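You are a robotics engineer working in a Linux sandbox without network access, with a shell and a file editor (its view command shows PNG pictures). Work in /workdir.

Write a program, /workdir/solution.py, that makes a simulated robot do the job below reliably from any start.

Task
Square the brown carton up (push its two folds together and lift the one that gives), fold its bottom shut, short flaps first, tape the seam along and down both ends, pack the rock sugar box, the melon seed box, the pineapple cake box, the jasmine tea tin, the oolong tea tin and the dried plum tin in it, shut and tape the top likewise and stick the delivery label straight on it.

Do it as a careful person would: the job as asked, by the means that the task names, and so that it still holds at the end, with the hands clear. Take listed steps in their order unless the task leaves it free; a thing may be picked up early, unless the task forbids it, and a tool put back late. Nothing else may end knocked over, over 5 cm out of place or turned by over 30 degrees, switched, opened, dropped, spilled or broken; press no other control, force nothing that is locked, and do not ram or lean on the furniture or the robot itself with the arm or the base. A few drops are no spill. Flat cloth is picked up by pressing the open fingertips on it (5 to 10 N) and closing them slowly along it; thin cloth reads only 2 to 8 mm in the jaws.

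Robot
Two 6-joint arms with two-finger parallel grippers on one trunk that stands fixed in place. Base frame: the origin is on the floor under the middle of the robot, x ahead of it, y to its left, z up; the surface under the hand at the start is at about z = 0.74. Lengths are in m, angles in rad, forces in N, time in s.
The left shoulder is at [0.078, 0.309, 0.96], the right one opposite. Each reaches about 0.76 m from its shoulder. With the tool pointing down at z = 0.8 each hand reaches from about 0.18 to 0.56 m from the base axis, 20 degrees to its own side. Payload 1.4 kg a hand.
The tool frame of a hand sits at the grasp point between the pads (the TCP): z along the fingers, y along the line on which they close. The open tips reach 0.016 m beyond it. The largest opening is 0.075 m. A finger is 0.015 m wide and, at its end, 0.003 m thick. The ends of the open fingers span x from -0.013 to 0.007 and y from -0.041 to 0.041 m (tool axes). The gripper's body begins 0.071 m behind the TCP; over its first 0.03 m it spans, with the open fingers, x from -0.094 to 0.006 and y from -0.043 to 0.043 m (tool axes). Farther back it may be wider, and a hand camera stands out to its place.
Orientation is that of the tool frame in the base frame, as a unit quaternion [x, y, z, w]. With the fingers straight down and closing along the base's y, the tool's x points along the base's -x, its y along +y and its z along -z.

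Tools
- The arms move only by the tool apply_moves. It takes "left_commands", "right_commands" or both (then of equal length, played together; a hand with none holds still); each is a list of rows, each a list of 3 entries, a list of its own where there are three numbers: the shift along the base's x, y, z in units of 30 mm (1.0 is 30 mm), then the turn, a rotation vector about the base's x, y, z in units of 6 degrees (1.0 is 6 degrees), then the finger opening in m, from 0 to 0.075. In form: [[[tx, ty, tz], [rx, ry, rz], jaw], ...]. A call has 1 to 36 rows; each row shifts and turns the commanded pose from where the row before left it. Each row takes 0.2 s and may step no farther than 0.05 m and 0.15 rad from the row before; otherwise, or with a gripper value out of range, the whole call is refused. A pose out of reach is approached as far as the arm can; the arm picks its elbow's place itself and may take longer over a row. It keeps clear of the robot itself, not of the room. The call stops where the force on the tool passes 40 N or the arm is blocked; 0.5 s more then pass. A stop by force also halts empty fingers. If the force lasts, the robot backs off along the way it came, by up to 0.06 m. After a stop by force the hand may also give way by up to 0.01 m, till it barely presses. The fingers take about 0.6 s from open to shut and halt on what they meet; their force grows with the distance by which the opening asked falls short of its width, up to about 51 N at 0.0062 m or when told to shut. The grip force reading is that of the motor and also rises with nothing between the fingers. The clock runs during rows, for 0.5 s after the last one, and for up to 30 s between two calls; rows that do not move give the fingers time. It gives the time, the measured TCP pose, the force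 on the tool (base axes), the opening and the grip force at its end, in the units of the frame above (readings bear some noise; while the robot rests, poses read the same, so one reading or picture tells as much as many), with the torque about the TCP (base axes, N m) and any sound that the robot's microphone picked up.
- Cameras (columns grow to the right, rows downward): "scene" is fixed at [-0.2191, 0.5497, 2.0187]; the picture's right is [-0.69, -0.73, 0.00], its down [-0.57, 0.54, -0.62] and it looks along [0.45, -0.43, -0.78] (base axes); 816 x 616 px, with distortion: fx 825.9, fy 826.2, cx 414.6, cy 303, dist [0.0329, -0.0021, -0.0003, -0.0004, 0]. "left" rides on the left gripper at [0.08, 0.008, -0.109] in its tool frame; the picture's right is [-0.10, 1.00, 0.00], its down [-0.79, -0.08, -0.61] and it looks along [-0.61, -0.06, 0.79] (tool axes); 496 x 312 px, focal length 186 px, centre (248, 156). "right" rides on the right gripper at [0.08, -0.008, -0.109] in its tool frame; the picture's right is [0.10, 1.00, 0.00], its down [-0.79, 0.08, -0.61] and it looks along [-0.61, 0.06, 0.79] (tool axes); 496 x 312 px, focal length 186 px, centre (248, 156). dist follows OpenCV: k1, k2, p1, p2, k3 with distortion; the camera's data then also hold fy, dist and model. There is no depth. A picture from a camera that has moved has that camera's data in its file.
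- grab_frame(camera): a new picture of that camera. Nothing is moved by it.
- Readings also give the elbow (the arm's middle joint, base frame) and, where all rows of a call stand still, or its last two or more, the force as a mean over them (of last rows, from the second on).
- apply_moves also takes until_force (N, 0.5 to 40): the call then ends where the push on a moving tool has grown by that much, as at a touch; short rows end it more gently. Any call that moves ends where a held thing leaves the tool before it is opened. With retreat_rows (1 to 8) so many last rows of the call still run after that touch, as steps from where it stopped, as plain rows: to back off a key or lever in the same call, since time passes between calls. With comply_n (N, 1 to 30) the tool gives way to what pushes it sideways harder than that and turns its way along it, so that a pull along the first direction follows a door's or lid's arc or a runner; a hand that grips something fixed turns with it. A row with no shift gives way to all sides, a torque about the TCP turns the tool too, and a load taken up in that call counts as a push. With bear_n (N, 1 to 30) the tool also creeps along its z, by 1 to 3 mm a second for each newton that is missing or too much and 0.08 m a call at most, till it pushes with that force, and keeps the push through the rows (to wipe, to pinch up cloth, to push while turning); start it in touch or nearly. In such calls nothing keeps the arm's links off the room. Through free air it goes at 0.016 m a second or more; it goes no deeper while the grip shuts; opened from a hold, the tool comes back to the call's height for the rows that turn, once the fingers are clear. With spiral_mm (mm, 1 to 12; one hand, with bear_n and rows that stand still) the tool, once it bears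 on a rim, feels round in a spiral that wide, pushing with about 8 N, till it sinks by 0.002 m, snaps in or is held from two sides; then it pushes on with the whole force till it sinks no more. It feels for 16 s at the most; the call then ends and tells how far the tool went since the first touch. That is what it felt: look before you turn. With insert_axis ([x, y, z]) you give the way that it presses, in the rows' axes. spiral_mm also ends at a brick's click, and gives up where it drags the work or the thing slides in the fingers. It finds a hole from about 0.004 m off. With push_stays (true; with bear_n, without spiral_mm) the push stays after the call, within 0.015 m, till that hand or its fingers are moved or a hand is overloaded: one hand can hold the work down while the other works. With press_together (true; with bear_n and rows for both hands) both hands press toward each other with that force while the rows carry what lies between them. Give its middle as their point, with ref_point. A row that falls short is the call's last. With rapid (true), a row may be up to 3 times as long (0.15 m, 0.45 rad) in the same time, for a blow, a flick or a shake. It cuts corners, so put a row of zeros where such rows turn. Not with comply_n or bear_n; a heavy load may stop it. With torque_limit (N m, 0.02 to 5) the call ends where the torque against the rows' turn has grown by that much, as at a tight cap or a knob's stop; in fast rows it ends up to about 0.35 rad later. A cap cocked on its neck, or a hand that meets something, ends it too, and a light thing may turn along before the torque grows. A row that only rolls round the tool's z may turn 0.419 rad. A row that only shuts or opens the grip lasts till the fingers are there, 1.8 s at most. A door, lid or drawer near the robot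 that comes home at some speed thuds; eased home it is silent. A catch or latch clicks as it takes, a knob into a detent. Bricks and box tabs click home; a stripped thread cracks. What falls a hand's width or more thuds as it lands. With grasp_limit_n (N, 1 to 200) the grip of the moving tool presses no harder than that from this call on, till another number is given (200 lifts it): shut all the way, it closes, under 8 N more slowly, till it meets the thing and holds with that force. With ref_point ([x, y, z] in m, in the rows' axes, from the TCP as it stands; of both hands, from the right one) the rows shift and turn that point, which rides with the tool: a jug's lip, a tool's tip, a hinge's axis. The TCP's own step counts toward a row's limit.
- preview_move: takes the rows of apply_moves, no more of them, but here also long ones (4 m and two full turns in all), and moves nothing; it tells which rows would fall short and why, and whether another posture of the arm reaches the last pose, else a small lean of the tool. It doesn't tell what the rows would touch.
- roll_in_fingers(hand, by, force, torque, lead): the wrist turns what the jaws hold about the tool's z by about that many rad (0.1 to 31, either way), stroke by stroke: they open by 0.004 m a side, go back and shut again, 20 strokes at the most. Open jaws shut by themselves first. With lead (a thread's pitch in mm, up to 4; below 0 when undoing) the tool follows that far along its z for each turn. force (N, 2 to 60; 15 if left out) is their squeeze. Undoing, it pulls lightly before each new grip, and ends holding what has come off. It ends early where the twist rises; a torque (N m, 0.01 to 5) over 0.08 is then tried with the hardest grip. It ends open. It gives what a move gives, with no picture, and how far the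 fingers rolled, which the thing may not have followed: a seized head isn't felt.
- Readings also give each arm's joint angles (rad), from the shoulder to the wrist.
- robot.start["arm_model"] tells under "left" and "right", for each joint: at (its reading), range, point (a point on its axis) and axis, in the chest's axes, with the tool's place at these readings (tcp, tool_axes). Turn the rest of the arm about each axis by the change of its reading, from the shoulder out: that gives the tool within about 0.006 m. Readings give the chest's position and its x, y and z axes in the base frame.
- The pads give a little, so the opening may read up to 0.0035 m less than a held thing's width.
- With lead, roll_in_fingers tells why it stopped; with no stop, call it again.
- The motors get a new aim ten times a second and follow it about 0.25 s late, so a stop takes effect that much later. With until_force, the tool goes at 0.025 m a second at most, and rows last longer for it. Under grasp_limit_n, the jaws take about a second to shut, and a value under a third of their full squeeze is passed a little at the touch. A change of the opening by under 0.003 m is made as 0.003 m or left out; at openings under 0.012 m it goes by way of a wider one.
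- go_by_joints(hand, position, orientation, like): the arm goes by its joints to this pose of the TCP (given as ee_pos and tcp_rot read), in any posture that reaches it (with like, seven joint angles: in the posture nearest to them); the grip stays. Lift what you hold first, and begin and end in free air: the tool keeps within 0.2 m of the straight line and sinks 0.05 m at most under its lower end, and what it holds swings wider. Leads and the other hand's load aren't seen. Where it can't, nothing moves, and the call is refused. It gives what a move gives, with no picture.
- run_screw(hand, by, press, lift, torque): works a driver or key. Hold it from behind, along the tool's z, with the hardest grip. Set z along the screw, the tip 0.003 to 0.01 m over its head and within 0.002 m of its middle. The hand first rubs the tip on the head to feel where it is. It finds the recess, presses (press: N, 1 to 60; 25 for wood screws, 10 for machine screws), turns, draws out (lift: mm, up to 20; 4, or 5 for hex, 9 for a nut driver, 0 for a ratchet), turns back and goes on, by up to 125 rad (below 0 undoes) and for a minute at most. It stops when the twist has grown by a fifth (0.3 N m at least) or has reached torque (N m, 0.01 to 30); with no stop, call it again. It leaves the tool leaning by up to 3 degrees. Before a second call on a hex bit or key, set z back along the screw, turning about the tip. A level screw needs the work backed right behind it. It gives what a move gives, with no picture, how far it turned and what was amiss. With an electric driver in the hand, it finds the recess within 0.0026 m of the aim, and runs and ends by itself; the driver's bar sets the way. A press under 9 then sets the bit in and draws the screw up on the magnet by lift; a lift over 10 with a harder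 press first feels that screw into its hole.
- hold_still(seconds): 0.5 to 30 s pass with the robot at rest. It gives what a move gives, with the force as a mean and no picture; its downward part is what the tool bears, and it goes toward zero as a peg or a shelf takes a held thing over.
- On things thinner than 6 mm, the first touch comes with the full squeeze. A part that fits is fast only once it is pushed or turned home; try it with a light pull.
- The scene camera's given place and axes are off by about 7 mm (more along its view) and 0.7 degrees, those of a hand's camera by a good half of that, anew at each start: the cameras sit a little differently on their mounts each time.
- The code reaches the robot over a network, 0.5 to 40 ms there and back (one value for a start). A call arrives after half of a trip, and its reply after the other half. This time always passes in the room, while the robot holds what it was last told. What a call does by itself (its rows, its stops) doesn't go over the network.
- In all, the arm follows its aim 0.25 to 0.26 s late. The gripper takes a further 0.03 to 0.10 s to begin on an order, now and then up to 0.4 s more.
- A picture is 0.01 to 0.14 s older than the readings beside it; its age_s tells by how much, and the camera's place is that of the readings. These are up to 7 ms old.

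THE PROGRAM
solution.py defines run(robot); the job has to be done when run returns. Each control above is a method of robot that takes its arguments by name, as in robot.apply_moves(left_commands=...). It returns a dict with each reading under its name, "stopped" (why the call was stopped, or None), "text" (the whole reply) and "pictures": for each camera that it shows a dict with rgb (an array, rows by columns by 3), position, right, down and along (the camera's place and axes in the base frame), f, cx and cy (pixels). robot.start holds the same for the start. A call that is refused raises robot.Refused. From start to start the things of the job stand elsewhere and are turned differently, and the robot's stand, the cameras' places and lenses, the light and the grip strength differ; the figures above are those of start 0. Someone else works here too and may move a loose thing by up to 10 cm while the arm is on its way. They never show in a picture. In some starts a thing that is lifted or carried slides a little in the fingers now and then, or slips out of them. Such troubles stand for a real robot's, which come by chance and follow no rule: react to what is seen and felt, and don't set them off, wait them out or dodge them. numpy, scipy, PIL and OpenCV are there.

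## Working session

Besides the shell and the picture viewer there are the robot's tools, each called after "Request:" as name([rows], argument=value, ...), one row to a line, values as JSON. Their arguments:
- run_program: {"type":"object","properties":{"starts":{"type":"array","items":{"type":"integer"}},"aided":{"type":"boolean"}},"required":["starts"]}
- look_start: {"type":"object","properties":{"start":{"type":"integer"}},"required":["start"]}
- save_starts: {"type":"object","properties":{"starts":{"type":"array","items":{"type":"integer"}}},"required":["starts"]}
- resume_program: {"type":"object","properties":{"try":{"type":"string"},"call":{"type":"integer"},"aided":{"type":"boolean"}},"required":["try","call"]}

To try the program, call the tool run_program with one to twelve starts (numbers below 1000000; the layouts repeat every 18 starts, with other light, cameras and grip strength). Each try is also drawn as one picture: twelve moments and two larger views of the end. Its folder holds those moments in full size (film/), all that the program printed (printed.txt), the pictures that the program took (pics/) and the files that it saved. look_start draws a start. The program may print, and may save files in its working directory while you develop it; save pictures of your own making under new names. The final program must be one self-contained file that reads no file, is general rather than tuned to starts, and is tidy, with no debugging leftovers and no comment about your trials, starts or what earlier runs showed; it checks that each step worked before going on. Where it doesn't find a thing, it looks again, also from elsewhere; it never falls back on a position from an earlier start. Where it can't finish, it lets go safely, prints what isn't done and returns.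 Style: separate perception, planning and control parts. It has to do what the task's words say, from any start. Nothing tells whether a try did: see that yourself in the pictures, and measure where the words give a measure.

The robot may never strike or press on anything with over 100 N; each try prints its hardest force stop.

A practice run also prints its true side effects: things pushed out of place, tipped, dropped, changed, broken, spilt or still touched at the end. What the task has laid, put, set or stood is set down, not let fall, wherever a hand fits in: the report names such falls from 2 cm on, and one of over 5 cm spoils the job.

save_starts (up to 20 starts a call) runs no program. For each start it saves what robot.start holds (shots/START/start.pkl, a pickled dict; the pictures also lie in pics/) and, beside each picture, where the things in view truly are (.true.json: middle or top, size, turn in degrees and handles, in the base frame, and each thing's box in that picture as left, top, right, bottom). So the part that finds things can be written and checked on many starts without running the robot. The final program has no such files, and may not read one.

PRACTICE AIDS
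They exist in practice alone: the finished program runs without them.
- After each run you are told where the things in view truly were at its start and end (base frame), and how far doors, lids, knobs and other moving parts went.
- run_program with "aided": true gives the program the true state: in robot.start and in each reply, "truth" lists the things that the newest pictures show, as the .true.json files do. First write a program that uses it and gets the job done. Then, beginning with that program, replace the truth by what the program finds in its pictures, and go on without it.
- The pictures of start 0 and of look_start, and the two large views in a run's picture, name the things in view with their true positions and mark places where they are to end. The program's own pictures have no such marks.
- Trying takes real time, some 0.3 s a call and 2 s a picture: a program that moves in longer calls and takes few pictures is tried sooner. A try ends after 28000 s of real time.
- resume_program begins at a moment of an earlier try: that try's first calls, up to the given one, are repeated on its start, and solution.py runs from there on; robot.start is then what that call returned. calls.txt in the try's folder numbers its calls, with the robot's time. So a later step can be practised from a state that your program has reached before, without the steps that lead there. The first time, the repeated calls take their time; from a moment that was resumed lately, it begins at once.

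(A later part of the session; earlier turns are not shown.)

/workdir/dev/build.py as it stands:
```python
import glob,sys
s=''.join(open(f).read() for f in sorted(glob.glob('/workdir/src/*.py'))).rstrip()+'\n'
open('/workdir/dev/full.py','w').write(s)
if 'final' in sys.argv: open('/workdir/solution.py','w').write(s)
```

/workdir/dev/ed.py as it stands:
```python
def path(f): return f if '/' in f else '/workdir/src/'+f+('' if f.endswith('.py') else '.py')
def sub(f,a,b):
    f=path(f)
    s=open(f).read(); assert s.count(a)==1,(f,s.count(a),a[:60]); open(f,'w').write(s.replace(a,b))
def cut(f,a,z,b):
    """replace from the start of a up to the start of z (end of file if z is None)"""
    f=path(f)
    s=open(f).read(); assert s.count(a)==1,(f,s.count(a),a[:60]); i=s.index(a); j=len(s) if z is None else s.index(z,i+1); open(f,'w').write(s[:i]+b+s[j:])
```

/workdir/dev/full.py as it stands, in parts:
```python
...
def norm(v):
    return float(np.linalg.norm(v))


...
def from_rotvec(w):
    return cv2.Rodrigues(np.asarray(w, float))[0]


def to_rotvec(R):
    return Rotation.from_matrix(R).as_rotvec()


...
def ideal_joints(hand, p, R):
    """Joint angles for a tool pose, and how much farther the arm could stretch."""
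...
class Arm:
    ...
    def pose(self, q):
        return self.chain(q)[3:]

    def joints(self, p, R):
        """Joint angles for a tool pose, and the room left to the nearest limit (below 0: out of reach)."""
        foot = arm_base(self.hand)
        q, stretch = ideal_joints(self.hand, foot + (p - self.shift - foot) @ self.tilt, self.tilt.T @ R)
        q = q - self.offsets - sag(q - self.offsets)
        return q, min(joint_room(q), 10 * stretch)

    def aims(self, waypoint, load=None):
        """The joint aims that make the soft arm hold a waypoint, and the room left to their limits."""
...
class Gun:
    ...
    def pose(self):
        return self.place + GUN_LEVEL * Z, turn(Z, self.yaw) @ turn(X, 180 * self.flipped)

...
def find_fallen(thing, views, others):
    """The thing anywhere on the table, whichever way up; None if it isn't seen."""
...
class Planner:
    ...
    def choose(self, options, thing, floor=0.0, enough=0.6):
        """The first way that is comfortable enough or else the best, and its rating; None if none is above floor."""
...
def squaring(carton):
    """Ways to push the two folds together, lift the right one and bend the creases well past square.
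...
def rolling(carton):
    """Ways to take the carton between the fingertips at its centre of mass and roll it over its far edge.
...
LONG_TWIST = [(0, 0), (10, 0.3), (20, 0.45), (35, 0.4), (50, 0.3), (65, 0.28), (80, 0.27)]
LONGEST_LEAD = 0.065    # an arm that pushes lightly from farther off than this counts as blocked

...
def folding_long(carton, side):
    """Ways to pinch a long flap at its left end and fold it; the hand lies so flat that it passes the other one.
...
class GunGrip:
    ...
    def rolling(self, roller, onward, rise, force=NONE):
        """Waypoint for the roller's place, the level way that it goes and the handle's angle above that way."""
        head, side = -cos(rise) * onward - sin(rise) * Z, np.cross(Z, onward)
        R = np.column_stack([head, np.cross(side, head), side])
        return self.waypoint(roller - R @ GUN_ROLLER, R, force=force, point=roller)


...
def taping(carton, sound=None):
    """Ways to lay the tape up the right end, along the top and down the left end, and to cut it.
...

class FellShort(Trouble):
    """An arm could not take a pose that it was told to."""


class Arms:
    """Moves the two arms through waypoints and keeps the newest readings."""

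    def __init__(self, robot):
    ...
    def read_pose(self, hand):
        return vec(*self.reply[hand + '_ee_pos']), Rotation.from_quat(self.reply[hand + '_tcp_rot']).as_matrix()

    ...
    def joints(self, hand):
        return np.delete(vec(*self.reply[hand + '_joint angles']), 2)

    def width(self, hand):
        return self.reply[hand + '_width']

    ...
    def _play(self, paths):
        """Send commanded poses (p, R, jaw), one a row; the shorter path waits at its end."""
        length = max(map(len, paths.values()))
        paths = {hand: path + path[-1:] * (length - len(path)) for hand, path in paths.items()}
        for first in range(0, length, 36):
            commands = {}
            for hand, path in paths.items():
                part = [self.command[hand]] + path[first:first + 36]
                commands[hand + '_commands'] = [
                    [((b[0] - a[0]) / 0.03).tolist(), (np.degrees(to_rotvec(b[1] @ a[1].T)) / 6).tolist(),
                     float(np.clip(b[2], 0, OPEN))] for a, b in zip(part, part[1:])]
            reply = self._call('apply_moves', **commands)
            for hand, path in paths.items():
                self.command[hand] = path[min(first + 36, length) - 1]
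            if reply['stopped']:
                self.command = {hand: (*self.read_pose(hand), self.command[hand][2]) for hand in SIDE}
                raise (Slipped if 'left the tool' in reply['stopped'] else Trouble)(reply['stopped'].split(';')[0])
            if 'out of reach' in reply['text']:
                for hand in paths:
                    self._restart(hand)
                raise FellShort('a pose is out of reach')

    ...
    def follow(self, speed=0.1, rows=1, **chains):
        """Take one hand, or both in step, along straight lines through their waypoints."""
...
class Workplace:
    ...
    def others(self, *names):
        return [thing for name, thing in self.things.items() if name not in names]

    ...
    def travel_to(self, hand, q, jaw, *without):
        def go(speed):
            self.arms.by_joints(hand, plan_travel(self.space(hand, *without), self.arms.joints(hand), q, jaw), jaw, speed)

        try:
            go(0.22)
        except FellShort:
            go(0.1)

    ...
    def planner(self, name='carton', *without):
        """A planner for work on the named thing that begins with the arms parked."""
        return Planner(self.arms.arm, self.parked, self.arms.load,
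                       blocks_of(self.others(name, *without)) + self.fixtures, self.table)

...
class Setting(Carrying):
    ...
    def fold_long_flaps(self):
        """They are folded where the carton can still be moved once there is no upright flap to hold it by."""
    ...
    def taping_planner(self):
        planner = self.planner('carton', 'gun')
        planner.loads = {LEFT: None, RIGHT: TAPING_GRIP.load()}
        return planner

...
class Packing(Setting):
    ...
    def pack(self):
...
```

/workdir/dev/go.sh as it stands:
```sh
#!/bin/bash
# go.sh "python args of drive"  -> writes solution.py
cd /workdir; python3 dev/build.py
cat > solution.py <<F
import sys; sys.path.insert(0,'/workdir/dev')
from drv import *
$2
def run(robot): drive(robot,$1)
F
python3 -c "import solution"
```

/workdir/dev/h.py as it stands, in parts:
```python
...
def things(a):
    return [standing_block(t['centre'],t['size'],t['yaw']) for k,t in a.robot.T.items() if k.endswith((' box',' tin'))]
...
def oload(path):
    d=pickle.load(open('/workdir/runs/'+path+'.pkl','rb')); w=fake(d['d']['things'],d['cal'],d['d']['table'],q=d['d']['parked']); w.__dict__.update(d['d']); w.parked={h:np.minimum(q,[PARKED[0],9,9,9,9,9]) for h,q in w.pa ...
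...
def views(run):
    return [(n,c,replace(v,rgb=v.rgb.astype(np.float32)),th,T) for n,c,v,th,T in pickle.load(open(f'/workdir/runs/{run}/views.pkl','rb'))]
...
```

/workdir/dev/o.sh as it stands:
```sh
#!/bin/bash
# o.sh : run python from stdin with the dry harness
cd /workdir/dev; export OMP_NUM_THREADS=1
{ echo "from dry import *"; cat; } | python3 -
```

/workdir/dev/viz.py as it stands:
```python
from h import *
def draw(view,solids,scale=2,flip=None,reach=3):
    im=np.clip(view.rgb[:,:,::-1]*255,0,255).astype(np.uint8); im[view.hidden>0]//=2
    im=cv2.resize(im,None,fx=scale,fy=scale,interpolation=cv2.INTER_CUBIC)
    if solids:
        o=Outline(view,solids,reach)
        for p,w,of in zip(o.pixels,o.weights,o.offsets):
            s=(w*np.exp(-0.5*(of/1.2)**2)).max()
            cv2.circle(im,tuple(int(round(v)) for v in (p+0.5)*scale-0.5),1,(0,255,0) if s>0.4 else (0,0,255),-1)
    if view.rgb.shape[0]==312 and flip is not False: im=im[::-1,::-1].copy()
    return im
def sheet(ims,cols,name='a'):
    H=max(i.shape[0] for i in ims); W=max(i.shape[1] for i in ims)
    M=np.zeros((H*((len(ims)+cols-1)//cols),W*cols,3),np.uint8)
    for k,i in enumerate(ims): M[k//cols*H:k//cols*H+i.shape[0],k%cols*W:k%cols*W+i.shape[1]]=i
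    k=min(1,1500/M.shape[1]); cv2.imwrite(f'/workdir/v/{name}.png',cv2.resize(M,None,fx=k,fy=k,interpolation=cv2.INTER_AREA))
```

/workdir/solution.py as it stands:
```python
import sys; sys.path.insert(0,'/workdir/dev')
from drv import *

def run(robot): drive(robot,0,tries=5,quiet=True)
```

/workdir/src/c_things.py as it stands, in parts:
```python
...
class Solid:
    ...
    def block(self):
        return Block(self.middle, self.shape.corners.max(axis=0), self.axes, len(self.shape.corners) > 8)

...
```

```bash
cd /workdir; cat dev/tp.py | head -40; grep -n "blocked" -B3 runs/120_start66/log.txt | cut -c1-220 | head -40; cat > dev/x66.py <<'E'
from drv import *
def far(w,a):
    call=a._call
    def cl(method,**k):
        r=call(method,**k)
        if method=='apply_moves' and 'left_commands' in k and a.width(LEFT)<0.01:
            rows=np.array([x[0] for x in k['left_commands']]).sum(0)*0.03
            rot=np.eye(3)
            for x in k['left_commands']: rot=from_rotvec(np.radians(np.array(x[1])*6))@rot
            p,R=a.read_pose(LEFT); cp=a.command[LEFT][0]+rows; cR=rot@a.command[LEFT][1]
            print(a.robot.n,'lag',((cp-p)*1e3).round(),round(norm(cp-p)*1e3),'rot',round(norm(to_rotvec(cR@R.T)),2),'dq',(ideal_joints(LEFT,cp,cR)[0]-a.joints(LEFT)).round(2),'F',np.round(r['left_ft_force'],1),'T',np.round(r['left_ft_torque'],2),r['stopped'] or '')
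            if r['stopped']: print(r['text'][:500])
        return r
    a._call=cl
    w.fold_long_flaps()
E
dev/go.sh "[far],'120_start66/3',verbose=0" "from x66 import *"
```

```text
"""taping experiments"""
from drv import *
import viz
def gun_pose(p,R): return p - R @ TAPING_GRIP.R.T @ TAPING_GRIP.p, R @ TAPING_GRIP.R.T
def prep(w,a):
    w.fold_long_flaps()
    planner = w.planner('carton', 'gun'); planner.loads = {LEFT: None, RIGHT: TAPING_GRIP.load()}
    w.make_room(lambda c: [(taping_on(c), c),(taping_off(c), c.with_flaps(**SHUT))], TAPING_PLACE, -46, 18, 0.45, planner)
def cc(c,p): return np.round(np.array([-(p-c.top())@c.along,(p-c.top())@c.across,(p-c.top())[2]])*1e3).astype(int)
def rol(p,R): g,G=gun_pose(p,R); return g+G@GUN_ROLLER,round(np.degrees(np.arctan2(-G[2,0],1e-9+np.hypot(*G[:2,0]))))
def trace(w,pics=()):
    a=w.arms; follow=a.follow; n=[0]; w.shots=[]
    def f(speed=0.1,rows=1,**chains):
        for ws in zip(*chains.values()):
            k=len(a.sounds); follow(speed,rows,**{h:[x] for h,x in zip(chains,ws)}); c=w.carton; s=''
            for h,x in zip(chains,ws):
                if h==RIGHT: (p,r),(p0,r0)=rol(*a.pose(h)),rol(x.p,x.R); s+=f' R{cc(c,p0)}{r0} e{cc(c,p)-cc(c,p0)}{r-r0}'
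                else: s+=f' L{cc(c,x.p+x.R@TIP)} e{cc(c,a.tip(h))-cc(c,x.p+x.R@TIP)}'
                F=a.force(h); s+=f' F{np.round([-F@c.along,F@c.across,F[2]]).astype(int)}'
            print(n[0],' '.join(s.split()),''.join(x.split('heard')[1][:12] for x in a.sounds[k:]))
            if n[0] in pics: w.shots.append(w.eyes.look(SCENE)); print('   ',tstate(w),gun_err(w))
            n[0]+=1
    a.follow=f
def gun_err(w):
    t=w.arms.robot.T['red tape gun']; g,G=gun_pose(*w.arms.pose(RIGHT)); return 'gun e',np.round((t['centre']-g)@G*1e3).astype(int).tolist(),t['tilt']
def sheet(w,size=0.22):
    ims=[]
    for v in w.shots:
        c=v.project(w.carton.top()[None])[0].astype(int); im=(np.clip(v.rgb,0,1)*255).astype(np.uint8); im=np.pad(im,((200,200),(200,200),(0,0)))
        ims.append(cv2.resize(im[c[1]+200-125:c[1]+200+125,c[0]+200-125:c[0]+200+125],(500,500)))
    if not ims: return
    while len(ims)%3: ims.append(0*ims[0])
    cv2.imwrite('sheet.png',np.vstack([np.hstack(ims[i:i+3]) for i in range(0,len(ims),3)])[:,:,::-1])
    del w.shots
def tape_once(pics):
    def exp(w,a):
        w.gun=w.take_gun(); w.eyes.look(SCENE); print(gun_err(w)); trace(w,pics)
        try: w.lay_tape()
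        finally: sheet(w); del a.follow
        w.put_gun_down(w.gun); print(w.inspect().is_shut(),w.is_taped())
31-   saw [ 389 -178  866] y-55 sh89 86 83 0 0 | true [ 390 -181  866] y-55 t90 sh89 B 90 85 -0 0 T 1 -0 -0 1
32-   5 [ 389 -181  866] y-55 t90 sh89 B 90 96 -0 0 T 1 -0 -0 1 r e[ 0 -3 -4] F[-1  0 -3]
33-   at leg 6 of 17 [ 389 -181  867] y-55 t90 sh89 B 90 96 -0 0 T 1 -0 -0 1 [1. 3. 2.] 0.0027
34:Trying again: stopped in row 5 (left hand): the arm was blocked.
--
39-   7 [ 389 -181  866] y-55 t90 sh88 B 90 97 -0 9 T 1 -0 0 1 l e[ 0  2 -2] F[ 2 -3 -8]
40-   8 [ 389 -182  866] y-55 t90 sh88 B 90 97 -0 19 T 1 -0 0 1 l e[ 0  0 -2] F[ 0  1 -6]
41-   at leg 9 of 17 [ 388 -182  867] y-55 t90 sh87 B 90 97 -0 34 T 1 -0 0 1 [ 1. -0.  2.] 0.0027
42:Trying again: stopped in row 5 (left hand): the arm was blocked.
--
47-   7 [ 387 -189  867] y-52 t90 sh87 B 90 96 -0 21 T 1 -0 0 1 l e[ 0  2 -4] F[ 1 -1 -5]
48-   8 [ 386 -190  866] y-52 t90 sh87 B 90 96 -0 35 T 1 -0 0 1 l e[-1  2 -4] F[-1 -1 -6]
49-   at leg 9 of 16 [ 387 -191  866] y-52 t90 sh87 B 90 97 -0 49 T 1 -0 0 1 [ 1.  2. -0.] 0.0027
50:Trying again: stopped in row 5 (left hand): the arm was blocked.
--
53-   5 [ 386 -193  867] y-51 t90 sh88 B 90 97 -0 21 T 1 -0 0 1 r e[-1 -2 -4] F[-1  0 -1]
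54-   6 [ 386 -193  867] y-51 t90 sh88 B 90 97 -0 22 T 1 -0 0 1 l e[ 0  2 -4] F[ 1 -1 -4]
55-   at leg 7 of 15 [ 386 -193  866] y-51 t90 sh88 B 90 97 -0 36 T 1 -0 0 1 [ 2.  1. -1.] 0.0027
56:Trying again: stopped in row 5 (left hand): the arm was blocked.
--
59-   5 [ 385 -194  867] y-51 t90 sh88 B 90 98 -0 22 T 1 -0 0 1 r e[-1 -2 -5] F[2 0 0]
60-   6 [ 385 -194  866] y-51 t90 sh88 B 90 98 -0 22 T 1 -0 0 1 l e[-1  2 -5] F[ 3 -2 -7]
61-   at leg 7 of 15 [ 385 -195  866] y-51 t90 sh87 B 90 98 -0 35 T 1 -0 0 1 [ 0.  1. -0.] 0.0027
62:TROUBLE in 4 stopped in row 5 (left hand): the arm was blocked | perform:2679 < manoeuvre:2707 < fold_long_flaps:3040 < tape:3116 call 294
```

Request:
resume_program(try="120_start66", call=159, aided=true)

```text
start 66: the program ran to its end; ended at 513 s after 59 calls; force stops 0; side effects: none; picture: runs/121_start66/film.png
truly, at the start (base frame, m): brown carton middle [0.5, -0.048, 0.742], turned -85.0 degrees; rock sugar box middle [0.392, 0.275, 0.758], turned 57.0 degrees; brown carton inside top [0.455, -0.052, 0.818], turned -85.0 degrees; melon seed box middle [0.502, 0.233, 0.759], turned 36.0 degrees; pineapple cake box middle [0.499, 0.132, 0.755], turned -41.0 degrees; jasmine tea tin middle [0.632, 0.176, 0.76], turned -52.0 degrees; oolong tea tin middle [0.77, 0.181, 0.76], turned 44.0 degrees; dried plum tin middle [0.687, 0.26, 0.757], turned -84.0 degrees; delivery label middle [0.74, 0.022, 0.815], turned -88.0 degrees; brown carton front bottom flap middle [0.411, -0.055, 0.742], turned to 0.0 degrees (shut 90.0, open 0.0); brown carton left bottom flap middle [0.412, -0.02, 0.748], turned to 0.0 degrees (shut 90.0, open 0.0); brown carton back bottom flap middle [0.423, -0.205, 0.751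], turned to 0.0 degrees (shut 90.0, open 0.0); brown carton left wall middle [0.497, -0.013, 0.748], turned to 2.0 degrees (shut 90.0, open 0.0); brown carton back wall middle [0.512, -0.198, 0.751], turned to 178.0 degrees (shut 90.0, open 0.0); brown carton left top flap middle [0.582, -0.007, 0.748], turned to 0.0 degrees (shut 90.0, open 0.0); brown carton front top flap middle [0.588, -0.041, 0.742], turned to 0.0 degrees (shut 90.0, open 0.0)
truly, at the end (base frame, m): brown carton middle [0.374, -0.198, 0.866], turned -55.0 degrees; rock sugar box middle [0.392, 0.275, 0.758], turned 57.0 degrees; brown carton inside top [0.436, -0.154, 0.911], turned -55.0 degrees; melon seed box middle [0.502, 0.233, 0.759], turned 36.0 degrees; pineapple cake box middle [0.499, 0.132, 0.755], turned -41.0 degrees; jasmine tea tin middle [0.632, 0.176, 0.76], turned -52.0 degrees; oolong tea tin middle [0.77, 0.181, 0.76], turned 44.0 degrees; dried plum tin middle [0.687, 0.26, 0.757], turned -84.0 degrees; delivery label middle [0.74, 0.022, 0.815], turned -88.0 degrees; brown carton front bottom flap middle [0.397, -0.182, 0.943], turned to 46.8 degrees (shut 90.0, open 0.0); brown carton right bottom flap middle [0.479, -0.214, 0.915], turned to 86.8 degrees (shut 90.0, open 0.0); brown carton right wall middle [0.501, -0.245, 0.866], turned to 89.6 degrees (shut 90.0, open 0.0); brown carton back bottom flap middle [0.478, -0.125, 0.944], turned to 45.2 degrees (shut 90.0, open 0.0); brown carton left bottom flap middle [0.394, -0.094, 0.913], turned to 90.2 degrees (shut 90.0, open 0.0); brown carton front top flap middle [0.374, -0.198, 0.778], turned to 0.6 degrees (shut 90.0, open 0.0)
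truly, parts that move: brown carton front bottom flap turns from 90 (shut) to 0 (open) degrees: 0 at the start, -0.4 to 80.3 on the way, 46.8 at the end; brown carton left bottom flap turns from 90 (shut) to 0 (open) degrees: 0 at the start, 0 to 150.7 on the way, 90.2 at the end; brown carton back bottom flap turns from 90 (shut) to 0 (open) degrees: 0 at the start, -0.1 to 79.7 on the way, 45.2 at the end; brown carton left wall turns from 90 (shut) to 0 (open) degrees: 2 at the start, 2 to 135 on the way, 89.6 at the end; brown carton back wall turns from 90 (shut) to 0 (open) degrees: 178 at the start, 45 to 178 on the way, 90.4 at the end; brown carton left top flap turns from 90 (shut) to 0 (open) degrees: 0 at the start, 0 to 1.2 on the way, 0.8 at the end; brown carton front top flap turns from 90 (shut) to 0 (open) degrees: 0 at the start, -2 to 0.6 on the way, 0.6 at the end; brown carton back top flap turns from 90 (shut) to 0 (open) degrees: 0 at the start, 0 to 4.3 on the way, 0.3 at the end
01 -0.    0.   -0.01  0.  ] F [-0.4  0.1  0. ] T [ 0.12  0.02 -0.09] 
164 lag [ 1. -6. -1.] 7 rot 0.02 dq [ 0.01  0.01  0.   -0.03  0.01  0.01] F [-1.6  3.1  0. ] T [ 0.23  0.2  -0.03] 
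165 lag [ 2. -7. -2.] 7 rot 0.01 dq [ 0.    0.02 -0.01 -0.02 -0.    0.  ] F [0.2 1.4 0.8] T [0.2  0.16 0.01] 
178 lag [ 1. -2. -1.] 2 rot 0.0 dq [ 0.    0.01 -0.01  0.    0.   -0.  ] F [-0.7  0.7  0.8] T [-0.01 -0.06  0.06] 
181 lag [-18.   9. -60.] 63 rot 0.21 dq [0.   0.04 0.02 0.15 0.   0.  ] F [-0.8  1.3  6.1] T [-0.18 -0.1   0.  ] 
182 lag [-17.  11. -60.] 63 rot 0.2 dq [ 0.01  0.04  0.03  0.15  0.01 -0.03] F [0.1 0.7 8. ] T [0.23 0.44 0.03] 
183 lag [-16.  12. -60.] 63 rot 0.2 dq [ 0.    0.04  0.03  0.14  0.01 -0.03] F [-1.   0.4  5.9] T [-0.62 -0.02 -0.09] 
184 lag [-16.  14. -62.] 66 rot 0.2 dq [ 0.    0.05  0.03  0.13  0.01 -0.02] F [-2.6  0.6  7.6] T [0.06 0.35 0.22] 
185 lag [-15.  14. -63.] 66 rot 0.21 dq [ 0.    0.04  0.03  0.14  0.   -0.  ] F [-2.   0.9  8. ] T [0.11 0.25 0.18] 
186 lag [-14.  14. -63.] 66 rot 0.21 dq [0.   0.04 0.03 0.14 0.01 0.01] F [ 0.2 -0.9  4.5] T [-0.17  0.03  0.04] 
187 lag [-12.  14. -64.] 66 rot 0.22 dq [-0.    0.04  0.02  0.14  0.01  0.01] F [ 0.2 -1.1  4.9] T [-0.19 -0.05  0.04] 
189 lag [ 0. -0. -2.] 2 rot 0.02 dq [-0.   -0.   -0.    0.01 -0.01  0.01] F [-0.7  0.7 -0.5] T [-0.1  -0.04  0.02] 
202 lag [ 1. -0. -1.] 1 rot 0.0 dq [-0.    0.01 -0.   -0.   -0.01 -0.  ] F [0.6 0.9 1.6] T [ 0.09  0.02 -0.01] 
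203 lag [-13.  21. -60.] 65 rot 0.21 dq [-0.    0.04  0.03  0.14 -0.    0.  ] F [-1.1  1.5  4.6] T [-0.43 -0.38  0.04] 
204 lag [-16.  20. -60.] 65 rot 0.21 dq [-0.    0.04  0.03  0.14 -0.01  0.02] F [-1.   0.4  4.6] T [-0.36 -0.5   0.11] 
205 lag [-17.  19. -59.] 64 rot 0.21 dq [-0.    0.04  0.03  0.14 -0.    0.03] F [1.3 0.4 5.5] T [ 0.26 -0.21 -0.07] 
206 lag [-16.  18. -59.] 63 rot 0.21 dq [-0.01  0.04  0.03  0.14 -0.01  0.02] F [-0.4  0.4  6.1] T [ 0.13 -0.23 -0.11] 
207 lag [-15.  16. -58.] 62 rot 0.21 dq [-0.01  0.04  0.03  0.14 -0.01 -0.  ] F [-1.7  1.6  5.5] T [-0.02 -0.25  0.02] 
208 lag [-13.  14. -55.] 59 rot 0.2 dq [-0.01  0.04  0.02  0.14 -0.01 -0.  ] F [-1.5  0.6  7.4] T [ 0.02 -0.11  0.08] 
209 lag [-11.  11. -53.] 55 rot 0.2 dq [-0.01  0.04  0.02  0.14 -0.01 -0.01] F [-0.4 -0.2  7.5] T [ 0.13 -0.11  0.24] 
211 lag [ 1.  1. -0.] 2 rot 0.01 dq [-0.   -0.   -0.    0.01  0.   -0.01] F [-1.1  1.  -0.3] T [ 0.07  0.08 -0.04] 
far  call 218 cpu 6 [ 374 -198  866] y-55 t90 sh90 B 90 87 47 45 T 1 -0 1 0
DONE recovered at []
```

```bash
cd /workdir; dev/o.sh <<'E'
def rep(name,legs,w,loads={LEFT:None,RIGHT:None}):
    for h in SIDE:
        A=w.arms.arm[h]; best=[]
        for i,l in enumerate(legs):
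            for x in l.chains.get(h,[])[-1:]:
                q=A.joints(x.p,x.R)[0]; qa=A.aims(x,loads[h])[0]; p,R=A.pose(qa)
                best.append((round(norm(p-x.p),3),round(norm(to_rotvec(R@x.R.T)),2),(qa-q).round(2),i,round(norm(x.force),1)))
        if best: print(name,h[0],*max(best,key=lambda b:b[0]),'| rot',*max(best,key=lambda b:b[1]))
for n in ('120_start65','120_start72'):
    w=oload(n+'/4'); c=w.carton; P=w.taping_planner(); rep('tape',P.choose(taping(c),c,-1)[0],w,P.loads)
    w=oload(n+'/1'); c=w.carton; rep('roll',w.planner().choose(rolling(c),c,-1)[0],w)
    w=oload(n+'/0'); c=w.carton; c=replace(c,place=MIDDLE-0.02*Y,yaw=-96); rep('sq',w.planner().choose(squaring(c),c,-1)[0],w)
    w=oload(n+'/3'); c=w.carton
    for pl,yaw in (((0.45,-0.13),-55),((0.44,-0.17),-55),((0.45,-0.2),-60)):
        c=replace(c,place=vec(*pl,TABLE),yaw=yaw); l=w.planner().choose(folding_long(c,FAR),c,-1)[0]
        if l: rep('long',l,w)
E
```

```text
tape l 0.082 0.27 [ 0.    0.08  0.06  0.14 -0.01 -0.  ] 4 12.0 | rot 0.08 0.29 [0.   0.08 0.05 0.15 0.06 0.01] 12 12.2
tape r 0.032 0.14 [-0.02 -0.01 -0.02 -0.03  0.09 -0.12] 14 4.0 | rot 0.031 0.21 [-0.03 -0.01  0.    0.04  0.11 -0.13] 13 5.8
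roll l 0.043 0.17 [ 0.04 -0.01 -0.02 -0.06 -0.11  0.03] 3 9.0 | rot 0.043 0.17 [ 0.04 -0.01 -0.02 -0.06 -0.11  0.03] 3 9.0
roll r 0.033 0.16 [ 0.03  0.    0.01  0.02 -0.12  0.03] 3 9.0 | rot 0.033 0.16 [ 0.03  0.    0.01  0.02 -0.12  0.03] 3 9.0Traceback (most recent call last):
  File "<stdin>", line 13, in <module>
  File "<stdin>", line 5, in rep
TypeError: 'NoneType' object is not iterable
```

```bash
cd /workdir; python3 - <<'E'
import sys; sys.path.insert(0,'dev')
from ed import *
sub('f2_flaps','LONGEST_LEAD = 0.065 ','LONGEST_LEAD = 0.056 ')
sub('g_control','''class FellShort(Trouble):
    """An arm could not take a pose that it was told to."""
''','''class FellShort(Trouble):
    """An arm could not take a pose that it was told to."""


class Blocked(Trouble):
    """An arm has stayed too far behind its command."""
''')
sub('g_control','''                raise (Slipped if 'left the tool' in reply['stopped'] else Trouble)(reply['stopped'].split(';')[0])
''','''                why = reply['stopped'].split(';')[0]
                raise (Slipped if 'left the tool' in why else Blocked if 'was blocked' in why else Trouble)(why)
''')
sub('h_work','''            except FellShort:
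                arms.follow(leg.speed, 4,''','''            except (FellShort, Blocked) as trouble:
                if isinstance(trouble, Blocked) and any(norm(arms.pose(hand)[0] - w.p) > 0.012 for hand, w in ends.items()):
                    raise
                arms.follow(leg.speed, 4,''')
E
grep -n "half\[0\] > 0.02" -B14 -A16 src/d_wfind.py; grep -n "def find_fallen" -A40 src/d_wfind.py
```

```text
29-    views = [view for view in views if any(view.shows(solid.block().corners()).any() for solid in thing.solids())]
30-    reach = max([view.focal[0] * 2 * spread[0] / norm(thing.place - view.position) for view in views] + [7])
31-    fit = fit_outlines(scene, [*guess] + [0, 0, 0] * len(views), [*spread] + [0.0025, 0.6, 0.6] * len(views),
32-                       (int(min(reach, 24)), 5, 3) if views else ())
33-    return make(fit.values), fit
34-
35-
36-def refine(thing, views, others=(), shift=0.012, spin=8.0):
37-    """The thing in the place nearby where its outline fits best, and the fit."""
38-    return fit_thing(functools.partial(placed, thing), [*thing.place[:2], thing.yaw], [shift, shift, spin], views, others)
39-
40-
41-def colour_spots(thing):
42-    """By colour: points spread over the solids of a thing and points on the table around it, about its place."""
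43:    solids, spots = [s for s in placed(thing, NONE).solids() if s.colour and s.block().half[0] > 0.02], {}
44-    for solid in solids:
45-        half = solid.shape.corners.max(axis=0) * (0.75 if solid.block().is_round else 0.92)
46-        steps = [np.linspace(-h, h, min(6, max(2, round(h / 0.012)))) if h > 0.006 else [h] for h in half]
47-        steps[2] = steps[2][-1:] if solid.axes[2, 2] > 0.9 else steps[2]
48-        spots.setdefault(solid.colour, []).extend(solid.middle + solid.axes @ p for p in itertools.product(*steps))
49-    corners = np.vstack([solid.block().corners() for solid in solids])
50-    around = [at_height(corners[(corners @ heading(a)).argmax()] + 0.025 * heading(a), TABLE) for a in range(15, 360, 30)]
51-    return {colour: (np.array(points[::1 + len(points) // 40]), np.array(around)) for colour, points in spots.items()}
52-
53-
54-def likely_places(thing, views, low, high, yaws, step):
55-    """The places (x, y, yaw) where the pictures show all the colours of a thing and not around it, best first."""
56-    grid = np.array(list(itertools.product(np.arange(low[0], high[0], step), np.arange(low[1], high[1], step), [0])))
57-
58-    def mean_at(view, shown, spots):
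59-        points = (grid[:, None] + spots).reshape(-1, 3)
107:def find_fallen(thing, views, others):
108-    """The thing anywhere on the table, whichever way up; None if it isn't seen."""
109-    yaws = np.zeros(1) if isinstance(thing, Good) else np.arange(-180, 180, 12)
110-    found = filter(None, (search(lying, views, (0.15, -0.85), (0.9, 0.5), yaws, others, 0.015) for lying in thing.ways_up()))
111-    found, fit = max((refine(candidate, views, others, 0.01, 5) for candidate in found), default=(None, None),
112-                     key=lambda pair: pair[1].found * pair[1].share ** 2)
113-    return found if found and is_sure(fit) else None
114-
115-
116-def refine_carton(carton, views, others):
117-    """Like refine, but the carton's shear and the angles of its folded flaps are fitted as well."""
118-    if isinstance(carton, FlatCarton):
119-        return refine(carton, views, others)
120-
121-    def make(values):
122-        return replace(placed(carton, values), shear=values[3], flaps=dict(zip(carton.flaps, np.minimum(values[4:8], 96))))
123-
124-    rigid = carton.taped or max(carton.flaps.values()) > 30
125-    return fit_thing(make, [*carton.place[:2], carton.yaw, carton.shear, *carton.flaps.values()],
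126-                     [0.012, 0.012, 5, 1 if rigid else 7] + [
127-                         0.1 if carton.is_shut() else 8 if 5 < angle < 88 else 2 for angle in carton.flaps.values()],
128-                     views, others)
129-
130-
131-def find_carton(guesses, views, others):
132-    """The carton in the likeliest of several shapes, near their places or a little way off; None if it isn't seen."""
133-    def worth(pair):
134-        """In doubt, a flap counts as less folded."""
135-        return pair[1].found * pair[1].share * (1 - 0.0006 * sum(getattr(pair[0], 'flaps', UNFOLDED).values()))
136-
137-    found, fit = max((refine_carton(guess, views, others) for guess in guesses), key=worth)
138-    if fit.share < SURE + 0.05:
139-        moved = [refine_carton(placed(guess, values), views, others) for guess in guesses
140-                 for values in itertools.islice(likely_places(guess, views, guess.place - 0.16, guess.place + 0.16,
141-                                                              guess.yaw + np.arange(-48, 49, 8), 0.016), 1)]
142-        found, fit = max([(found, fit)] + moved, key=worth)
143-    found, fit = refine_carton(found.flattened() if found.shear < 8 else found, views, others)
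144-    if isinstance(found, Carton):       # so slight a lean can't be told from none
145-        found = found.with_flaps(**{side: 0.0 for side, angle in found.flaps.items() if abs(angle) < 6})
146-    return found if fit.share > SURE and fit.spread[:2].max() < 0.002 else None
147-
```

```bash
cd /workdir; cat src/f5_goods.py src/j_pack.py; tail -12 runs/120_start74/log.txt | cut -c1-250
```

```text
# ======================================================================================
# Planning: the goods
# ======================================================================================

FLOOR = TABLE + 2 * BOARD + 0.001           # of the taped carton
GOOD_WEIGHT = 0.6
PADS = vec(-0.003, 0, 0.006)                # where the fingers hold a good, in the tool frame


@dataclass
class Slot:
    """A place in the carton, the pitch at which a hand fits there, and the earlier slot that it stands on.

    The kinds tell, best first, whether tins (True) or boxes (False) are to go there; room is for their height.
    """
    along: float
    side: int
    pitch: float
    kinds: tuple
    room: float
    below: int = None


# The left end stays empty, so that its flap can be bent in far enough to stay down.
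SLOTS = [*(Slot(0.072, side, 42, ({True}, {False}), 0.053) for side in (1, -1)),
         *(Slot(0.01, side, 83, ({False}, {True}), 0.09) for side in (1, -1)),
         *(Slot(0.072, side, 42, ({True, False},), 0.053, below) for below, side in enumerate((1, -1)))]


@dataclass
class Carry:
    """How one hand takes a good, sets it down and leaves it, and how the good then stands."""
    hand: str
    good: Good
    taking: list
    setting: list
    leaving: list
    result: Good
    packs: bool = False


def width_across(good, grasp):
    return good.size[int(abs(grasp.R[:, 1] @ heading(good.yaw)) < 0.7)]


def grasps(good, pitches, spins=(90, 270)):
    """Ways to take a good by its upper half, each a waypoint above it and one at it.

    At a low pitch the hand's camera comes near the table, and the fingers don't get as deep.
    """
    for spin, pitch in itertools.product(range(0, 360, 15) if good.is_round else spins, pitches):
        R = aim(good.yaw + spin, pitch)
        depth = min(0.011, good.size[2] + (R @ (CAMERA - PADS))[2] - 0.014)
        grasp = Waypoint(good.place + (good.size[2] - depth) * Z - R @ PADS, R)
        grasp.jaw = min(OPEN, width_across(good, grasp) + 0.02 + 0.01 * bool(spin % 90 and not good.is_round))
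        if depth > 0.004:
            yield [grasp.shifted(0.06 * Z), grasp]


def held(good, grasp):
    """A good as the load of the hand that has taken it."""
    solid = good.solids()[0].moved(grasp.R.T, -grasp.R.T @ grasp.p)
    corners = solid.middle + solid.shape.corners[::1 + 2 * good.is_round] @ solid.axes.T
    return Load(GOOD_WEIGHT, solid.middle, np.vstack([np.column_stack([corners, 0 * corners[:, 0]]), [*solid.middle, 0.02]]))


def lowered(load, R, point, level):
    """The waypoint with the pads over a point and the load's lowest corner at a level."""
    return Waypoint(at_height(point - R @ PADS, level - (load.balls[:-1, :3] @ R[2]).min()), R)


def into_carton(hand, good, taking, carton, slot, level, flip):
    """The hand is almost as wide as the carton: it goes in along the middle, then leans to one side."""
    load, jaw = held(good, taking[-1]), width_across(good, taking[-1]) + 0.006
    R = aim(carton.yaw + flip, slot.pitch)
    leaning = R @ turn(X, -15 * slot.side * cos(flip))
    down = [lowered(load, R, carton.point(slot.along), carton.top()[2] + FLAP + 0.025),
            lowered(load, R, carton.point(slot.along), level + 0.055),
            lowered(load, leaning, carton.point(slot.along, 0.028 * slot.side), level + 0.046),
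            lowered(load, leaning, carton.point(slot.along, 0.032 * slot.side), level)]
    out = [down[3], down[3].shifted(0.03 * Z - 0.008 * slot.side * carton.across), down[1], down[0]]
    result = replace(good, place=at_height(carton.point(slot.along, 0.038 * slot.side), level), yaw=carton.yaw + 90)
    return Carry(hand, good, taking, down, [replace(w, jaw=jaw) for w in out], result, True)


def entering(carton, slot, level):
    """Ways for a hand to get in and out of a slot, with a tin as a sample."""
    sample = replace(GOODS[3], place=carton.place)
    for hand, flip in itertools.product((RIGHT, LEFT), (0, 180) if slot.pitch > 80 else (0,)):
        carry = into_carton(hand, sample, next(grasps(sample, [slot.pitch])), carton, slot, level, flip)
        yield [reach(hand, waypoint) for waypoint in carry.leaving]


def onto_table(hand, good, taking, result):
    down = [replace(riding(w, good, result), jaw=0) for w in taking]
    return Carry(hand, good, taking, down, [replace(w, jaw=taking[0].jaw) for w in down[::-1]], result)


def is_handy(space, good, pitch):
    return any(merit(space, taking[::-1], True) > 0.4 for taking in grasps(good, [pitch]))


def carrying(spaces, good, spots, suits):
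    """A way to carry a good to the first of the spots where it then stands as suits; None if there is none."""
    if good.is_round:
        good = replace(good, yaw=azimuth(min((good.place - arm_base(hand) for hand in SIDE), key=norm)))
    spins = [side + skew for skew in (0, 14, -14) for side in (90, 270, 0, 180)]
    takings = [(min(0.4, merit(spaces[hand], taking[::-1], True)) - taking[1].jaw, hand, taking) for hand in SIDE
               for taking in grasps(good, (85, 100, 70, 115, 58, 130, 48, 42, 37, 33, 30, 27), spins)]
    least = max(-0.03, max(option[0] for option in takings) - 0.15)
    takings = sorted((option for option in takings if option[0] > least), key=lambda option: -option[0])[:30]
    for spot in spots if takings else ():
        results = [replace(good, place=spot, yaw=yaw) for yaw in range(0, 360, 30)]
        for result in results * suits(results[0]) if good.is_round else filter(suits, results):
            for rating, hand, taking in takings:
                carry = onto_table(hand, good, taking, result)
                if merit(spaces[hand], carry.leaving, True) > rating:
                    return carry
    return None


class PackingPlanner:
    """Finds the next move toward filling a slot. space(hand, *without) tells what is in a hand's way."""

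    def __init__(self, space, carton, slot, level):
        self.space, self.carton, self.slot, self.level = space, carton, slot, level
        self.entries = []
        for legs in entering(carton, slot, level):
            hand, way = next(iter(legs[0].chains)), [w for leg in legs for (w,) in leg.chains.values()]
            if merit(space(hand, *NAMES[3:]), way, True) > 0:
                self.entries.append((hand, 180 * int(way[-1].R[:, 1] @ carton.across < 0)))

    def direct(self, good):
        """The best way to put a good straight into the slot, and its score; None if there is none."""
        top, best = 0.1, None
        for hand, flip in self.entries:
            space = self.space(hand, good.name)
            for tilt in (0, 7, -7, -13):
                for taking in grasps(good, [self.slot.pitch + tilt]) if top < 0.5 - abs(tilt) / 80 else ():
                    score = min(0.5, merit(space, taking[::-1], True)) - abs(tilt) / 80
                    if score > top:
                        top, best = score, into_carton(hand, good, taking, self.carton, self.slot, self.level, flip)
        return best, top

    def by_way_of(self, good, spots):
        """A way to set a good down on one of the spots, from where it can go straight into the slot."""
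        spaces = {hand: self.space(hand, good.name) for hand in SIDE}
        return carrying(spaces, good, spots,
                        lambda result: any(is_handy(spaces[hand], result, self.slot.pitch) for hand, _ in self.entries))


def off_the_work(place):
    """How far a good at a place is outside the part of the table where the carton is worked on."""
    return place[1] - np.interp(place[0], (0.3, 0.37, 0.47, 0.56, 0.62), (0.1, 0.055, 0.055, -0.01, -0.15))


def clearing(spaces, good, spots):
    """A way to set a good down out of the way, and if possible where the right hand can take it for packing."""
    spots = [spot for spot in spots if off_the_work(spot) > 0.025 and spot[1] > 0.03]
    pitch = SLOTS[0 if good.is_round else 2].pitch
    return (carrying(spaces, good, spots, lambda result: is_handy(spaces[RIGHT], result, pitch))
            or carrying(spaces, good, spots, lambda result: True))

# ======================================================================================
# The job: packing
# ======================================================================================

class Packing(Setting):
    def place_for_packing(self):
        def work(carton):
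            return [(entering(carton, slot, FLOOR + 0.04 * (slot.below is not None)), carton) for slot in SLOTS]

        self.make_room(work, (vec(0.41, -0.19, TABLE), -12, 24), 0.3)

    def next_carry(self):
        """The next good's way into its slot or, if none has one, to a spot from where it has."""
        slot = SLOTS[len(self.packed)]
        level = FLOOR if slot.below is None else FLOOR + self.packed[slot.below].size[2]
        planner = PackingPlanner(self.space, self.carton, slot, level)
        goods = self.loose_goods()
        for kinds in slot.kinds:
            fitting = [good for good in goods if good.is_round in kinds and good.size[2] < slot.room]
            carry = max(map(planner.direct, fitting), key=lambda pair: pair[1], default=[None])[0] or next(
                filter(None, (planner.by_way_of(good, self.free_spots(good, vec(0.38, 0, TABLE), 0.06)) for good in fitting)), None)
            if carry:
                return carry
        raise Trouble('no way to pack the ' + ' or the '.join(good.name for good in goods))

    def pack(self):
        self.attempt(self.place_for_packing)
        for _ in range(4 * len(GOODS)):
            if len(self.packed) < len(GOODS):
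                self.attempt(self.make_carry, self.next_carry)
        if len(self.packed) < len(GOODS):
            raise Trouble('the goods are not all packed')
        self.attempt(self.inspect)


   saw [ 275 -126  793] y-88 sh88 0 0 0 0 | true [ 431 -134  792] y-88 t90 sh92 B 90 90 90 90 T 0 -0 1 1
5 turn_over call 401 cpu 3 [ 431 -134  792] y-88 t90 sh92 B 90 90 90 90 T 0 -0 1 1
   3 [ 426 -123  792] y-13 t90 sh92 B 90 90 90 90 T 0 -0 0 1 l e[-2  2  4] F[0 1 0]
   saw [ 384 -265  793] y-13 sh88 0 0 0 0 | true [ 426 -123  792] y-13 t90 sh92 B 90 90 90 90 T 0 -0 0 1
   at leg 0 of 5 [ 426 -123  792] y-13 t90 sh92 B 90 90 90 90 T 0 -0 0 1 [  0. 105.  15.] 0.033
Trying again: stopped in row 15 (right hand): the held thing left the tool.
   recover at call 478 [ 426 -123  792] y-13 t90 sh92 B 90 90 90 90 T 0 -0 0 1
    return _nx.concatenate(arrs, 0, dtype=dtype, casting=casting)
           ~~~~~~~~~~~~~~~^^^^^^^^^^^^^^^^^^^^^^^^^^^^^^^^^^^^^^^
ValueError: need at least one array to concatenate
 call 491
```

```bash
cd /workdir; python3 - <<'E'
import sys; sys.path.insert(0,'dev')
from ed import *
sub('d_wfind','s.block().half[0] > 0.02','s.block().half[:2].max() > 0.02')
E
python3 dev/build.py; sed -n 59,107p src/d_wfind.py; grep -n "class Good" -A52 src/c_things.py; dev/o.sh <<'E'
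w=oload('120_start74/trouble'); V=views('120_start74')
for n,c,v,th,T in V[-12:]: print(n,c)
print(V[-1][4]['rock sugar box']); print(w.things['rock sugar box'])
import cv2
ims=[cv2.resize((np.clip(v.rgb,0,1)*255).astype(np.uint8),(740,500)) for n,c,v,th,T in V[-4:]]
cv2.imwrite('/workdir/v/a.png',np.vstack([np.hstack(ims[:2]),np.hstack(ims[2:])])[:,:,::-1])
E
```

```text
        points = (grid[:, None] + spots).reshape(-1, 3)
        column, row = np.clip(view.project(points) + 1.5, 0, vec(*shown.shape[::-1]) - 1).astype(int).T
        return shown[row, column].reshape(len(grid), -1).mean(axis=1)

    by_colour = []
    for colour, (spots, around) in colour_spots(thing).items():
        by_colour.append(np.zeros((len(yaws), len(grid))))
        for view in views:
            own = likeness(view.rgb, colour)
            inside, outside = np.pad((own - 0.3) * (view.hidden == 0), 1), np.pad(own * (view.hidden == 0), 1)
            for i, R in enumerate(turn(Z, yaw) for yaw in yaws):
                by_colour[-1][i] += mean_at(view, inside, spots @ R.T) - 0.7 * mean_at(view, outside, around @ R.T)
    scores = np.mean(by_colour, axis=0) + np.min(by_colour, axis=0)
    while scores.max() > 0.05:
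        i, k = np.unravel_index(scores.argmax(), scores.shape)
        yield vec(grid[k, 0], grid[k, 1], yaws[i])
        scores[:, np.linalg.norm(grid - grid[k], axis=1) < 0.045] = 0


def search(thing, views, low, high, yaws, others=(), step=0.012):
    """Look for a thing anywhere between two corners; None if it isn't seen."""
    thing = replace(thing, place=TABLE * Z)
    spins = (-45, 0, 45, 90) if isinstance(thing, Good) and not thing.is_round else (0,)
    found = []
    for values in itertools.islice(likely_places(thing, views, low, high, yaws, step), 3):
        found += [refine(placed(thing, values + spin * Z), views, others, 0.012, 12) for spin in spins]
    found = [(candidate, fit) for candidate, fit in found if fit.share > SURE and not any(
        block.distance(candidate.place + 0.015 * Z) < 0.005 for block in blocks_of(others))]
    return max(found, key=lambda pair: pair[1].found * pair[1].share)[0] if found else None


def is_sure(fit):
    return fit.share > SURE and fit.found > 14 and fit.spread[:2].max() < 0.002


def find_again(thing, views, others, shift=0.01, spin=5.0):
    """The thing near its last place or, if it has been moved, a little way off; None if it isn't seen well."""
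    turns = (0, 90) if isinstance(thing, Good) and not thing.is_round else (0,)     # a box is nearly square
    found, fit = max((refine(replace(thing, yaw=thing.yaw + by), views, others, shift, spin) for by in turns),
                     key=lambda pair: pair[1].share)
    if fit.share < 0.65:
        yaws = thing.yaw + (np.zeros(1) if isinstance(thing, Good) else np.arange(-48, 49, 8))
        moved = search(thing, views, thing.place - 0.15, thing.place + 0.15, yaws, others)
        if moved is not None:
            found, fit = max((found, fit), refine(moved, views, others, 0.01, 5), key=lambda pair: pair[1].share)
    return found if is_sure(fit) else None


def find_fallen(thing, views, others):
62:class Good:
63-    """One of the goods: place is under its middle, and its first size lies along yaw."""
64-    name: str
65-    colour: str
66-    size: tuple
67-    is_round: bool
68-    place: np.ndarray = None
69-    yaw: float = 0.0
70-    rolls: bool = False     # a tin on its side, which is handled like a box
71-
72-    def middle(self):
73-        return self.place + self.size[2] / 2 * Z
74-
75-    def ways_up(self):
76-        if self.is_round or self.rolls:
77-            height, diameter, _ = sorted(self.size)
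78-            return [replace(self, size=(diameter, diameter, height), is_round=True, rolls=False),
79-                    replace(self, size=(height, diameter, diameter), is_round=False, rolls=True)]
80-        a, b, c = sorted(self.size)
81-        return [replace(self, size=size) for size in ((b, c, a), (a, c, b), (a, b, c))]
82-
83-    def top_spots(self, share=0.7):
84-        """Points spread over the middle of its top."""
85-        spots = np.array(list(itertools.product(*[np.linspace(-share / 2, share / 2, 5)] * 2, [1]))) * self.size
86-        return self.place + spots @ turn(Z, self.yaw).T
87-
88-    def solids(self):
89-        if self.rolls:
90-            return [Solid(cylinder(self.size[1], self.size[0]), self.middle(), turn(Z, self.yaw) @ turn(Y, 90), self.colour)]
91-        shape = cylinder(*self.size[1:]) if self.is_round else cuboid(*self.size)
92-        return [Solid(shape, self.middle(), turn(Z, self.yaw), self.colour)]
93-
94-
95-GOODS = [Good('rock sugar box', 'blue', (0.048, 0.066, 0.036), False),
96-         Good('melon seed box', 'yellow', (0.05, 0.068, 0.038), False),
97-         Good('pineapple cake box', 'orange', (0.05, 0.062, 0.03), False),
98-         Good('jasmine tea tin', 'green', (0.052, 0.052, 0.04), True),
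99-         Good('oolong tea tin', 'red', (0.052, 0.052, 0.04), True),
100-         Good('dried plum tin', 'purple', (0.05, 0.05, 0.034), True)]
101-
102-HALF_LENGTH, HALF_WIDTH = 0.1115, 0.0763    # from the middle of the carton to the middles of its walls
103-BOARD, FLAP = 0.0035, 0.075
104-LONG_HINGE, SHORT_HINGE = 0.051, 0.047      # from the middle of the walls' height
105-NEAR, FAR = 'near', 'far'
106-SHORT_FLAPS, LONG_FLAPS = (LEFT, RIGHT), (NEAR, FAR)
107-UNFOLDED, SHUT = (dict.fromkeys(SHORT_FLAPS + LONG_FLAPS, angle) for angle in (0.0, 90.0))
108-
109-
110-@dataclass
111-class Carton:
112-    """The carton, with its length along yaw (to the robot's right) and place under its middle.
113-
114-    The flaps are those of the end that is worked on: it is up, or toward the robot where the carton
440 scene
442 right
443 scene
465 scene
466 scene
468 right
469 scene
484 scene
486 left
487 scene
489 scene
491 right
{'name': 'rock sugar box', 'centre': [0.417, -0.055, 0.758], 'size': [0.048, 0.066, 0.036], 'yaw': -42.0, 'tilt': 0, 'foot_top_z': [0.74, 0.776]}
Good(name='rock sugar box', colour='blue', size=(0.048, 0.066, 0.036), is_round=False, place=array([0.32 , 0.138, 0.74 ]), yaw=np.float64(29.707564639893945), rolls=False)
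```

View /workdir/v/a.png

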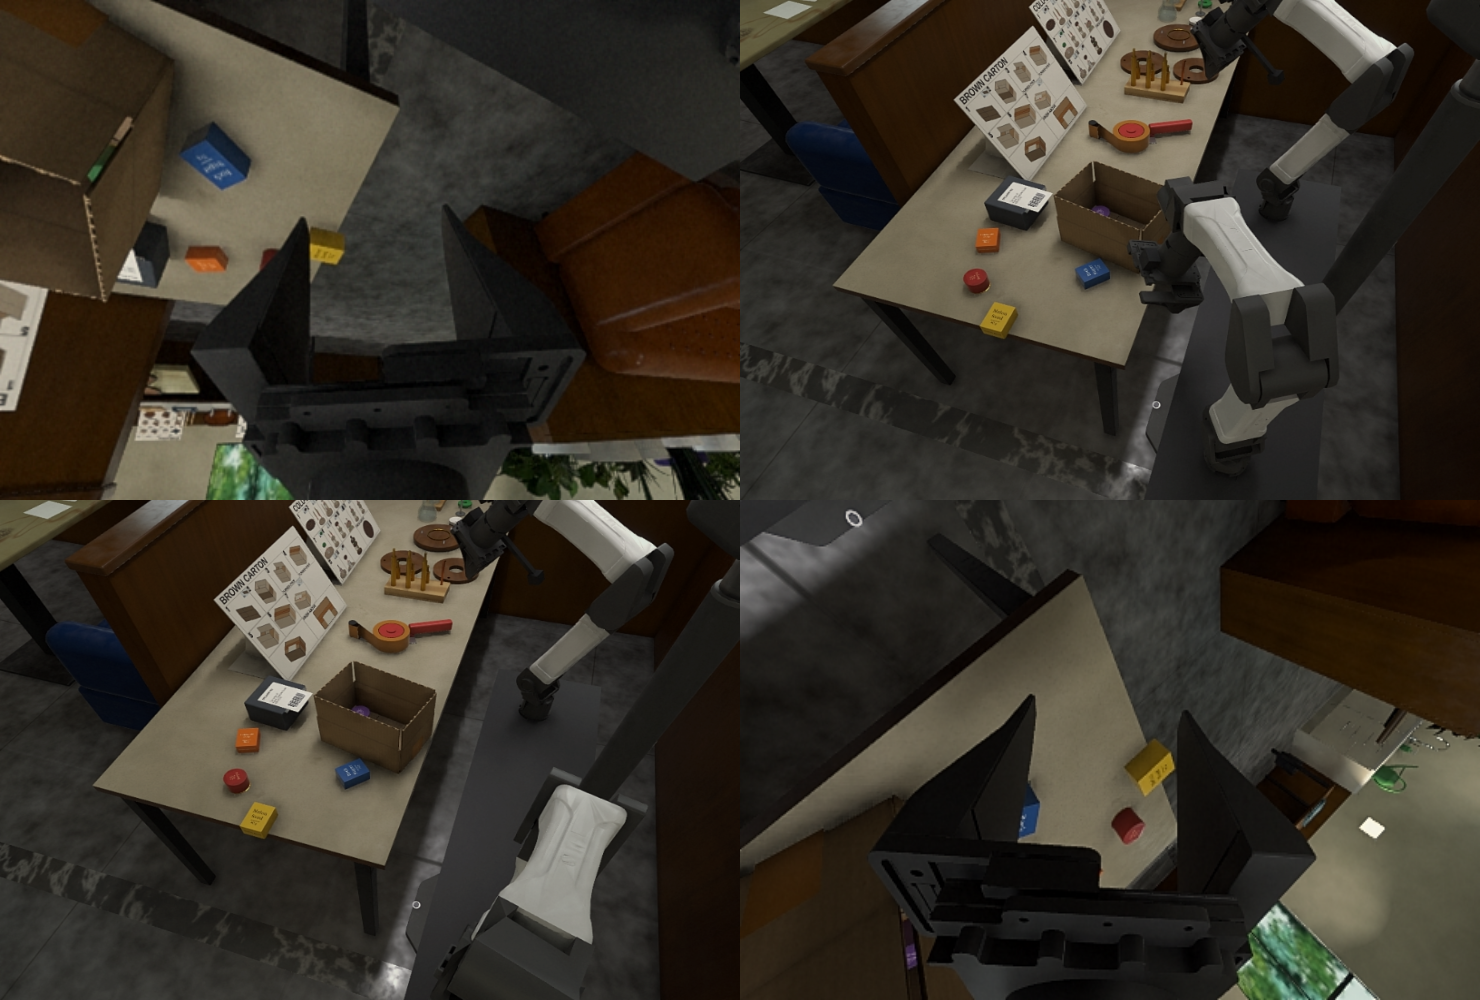

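```bash
cd /workdir; dev/o.sh <<'E'
w=oload('120_start74/trouble'); V=views('120_start74')
vs=[v for n,c,v,th,T in V[-4:]]
n='rock sugar box'; t=time.process_time()
f=find_fallen(w.things[n],vs,w.others(n)); print(f,time.process_time()-t)
w.things[n]=f; w=dry(w); w.pack(); print(w.ratings)
E
```

```text
Good(name='rock sugar box', colour='blue', size=(0.048, 0.066, 0.036), is_round=False, place=array([ 0.416, -0.051,  0.74 ]), yaw=np.float64(-41.79724117343759), rolls=False) 2.2147335449999996
['l rock', 'r rock>', 'l melon', 'r melon>', 'r oolong>', 'r pineapple', 'r pineapple>']
```

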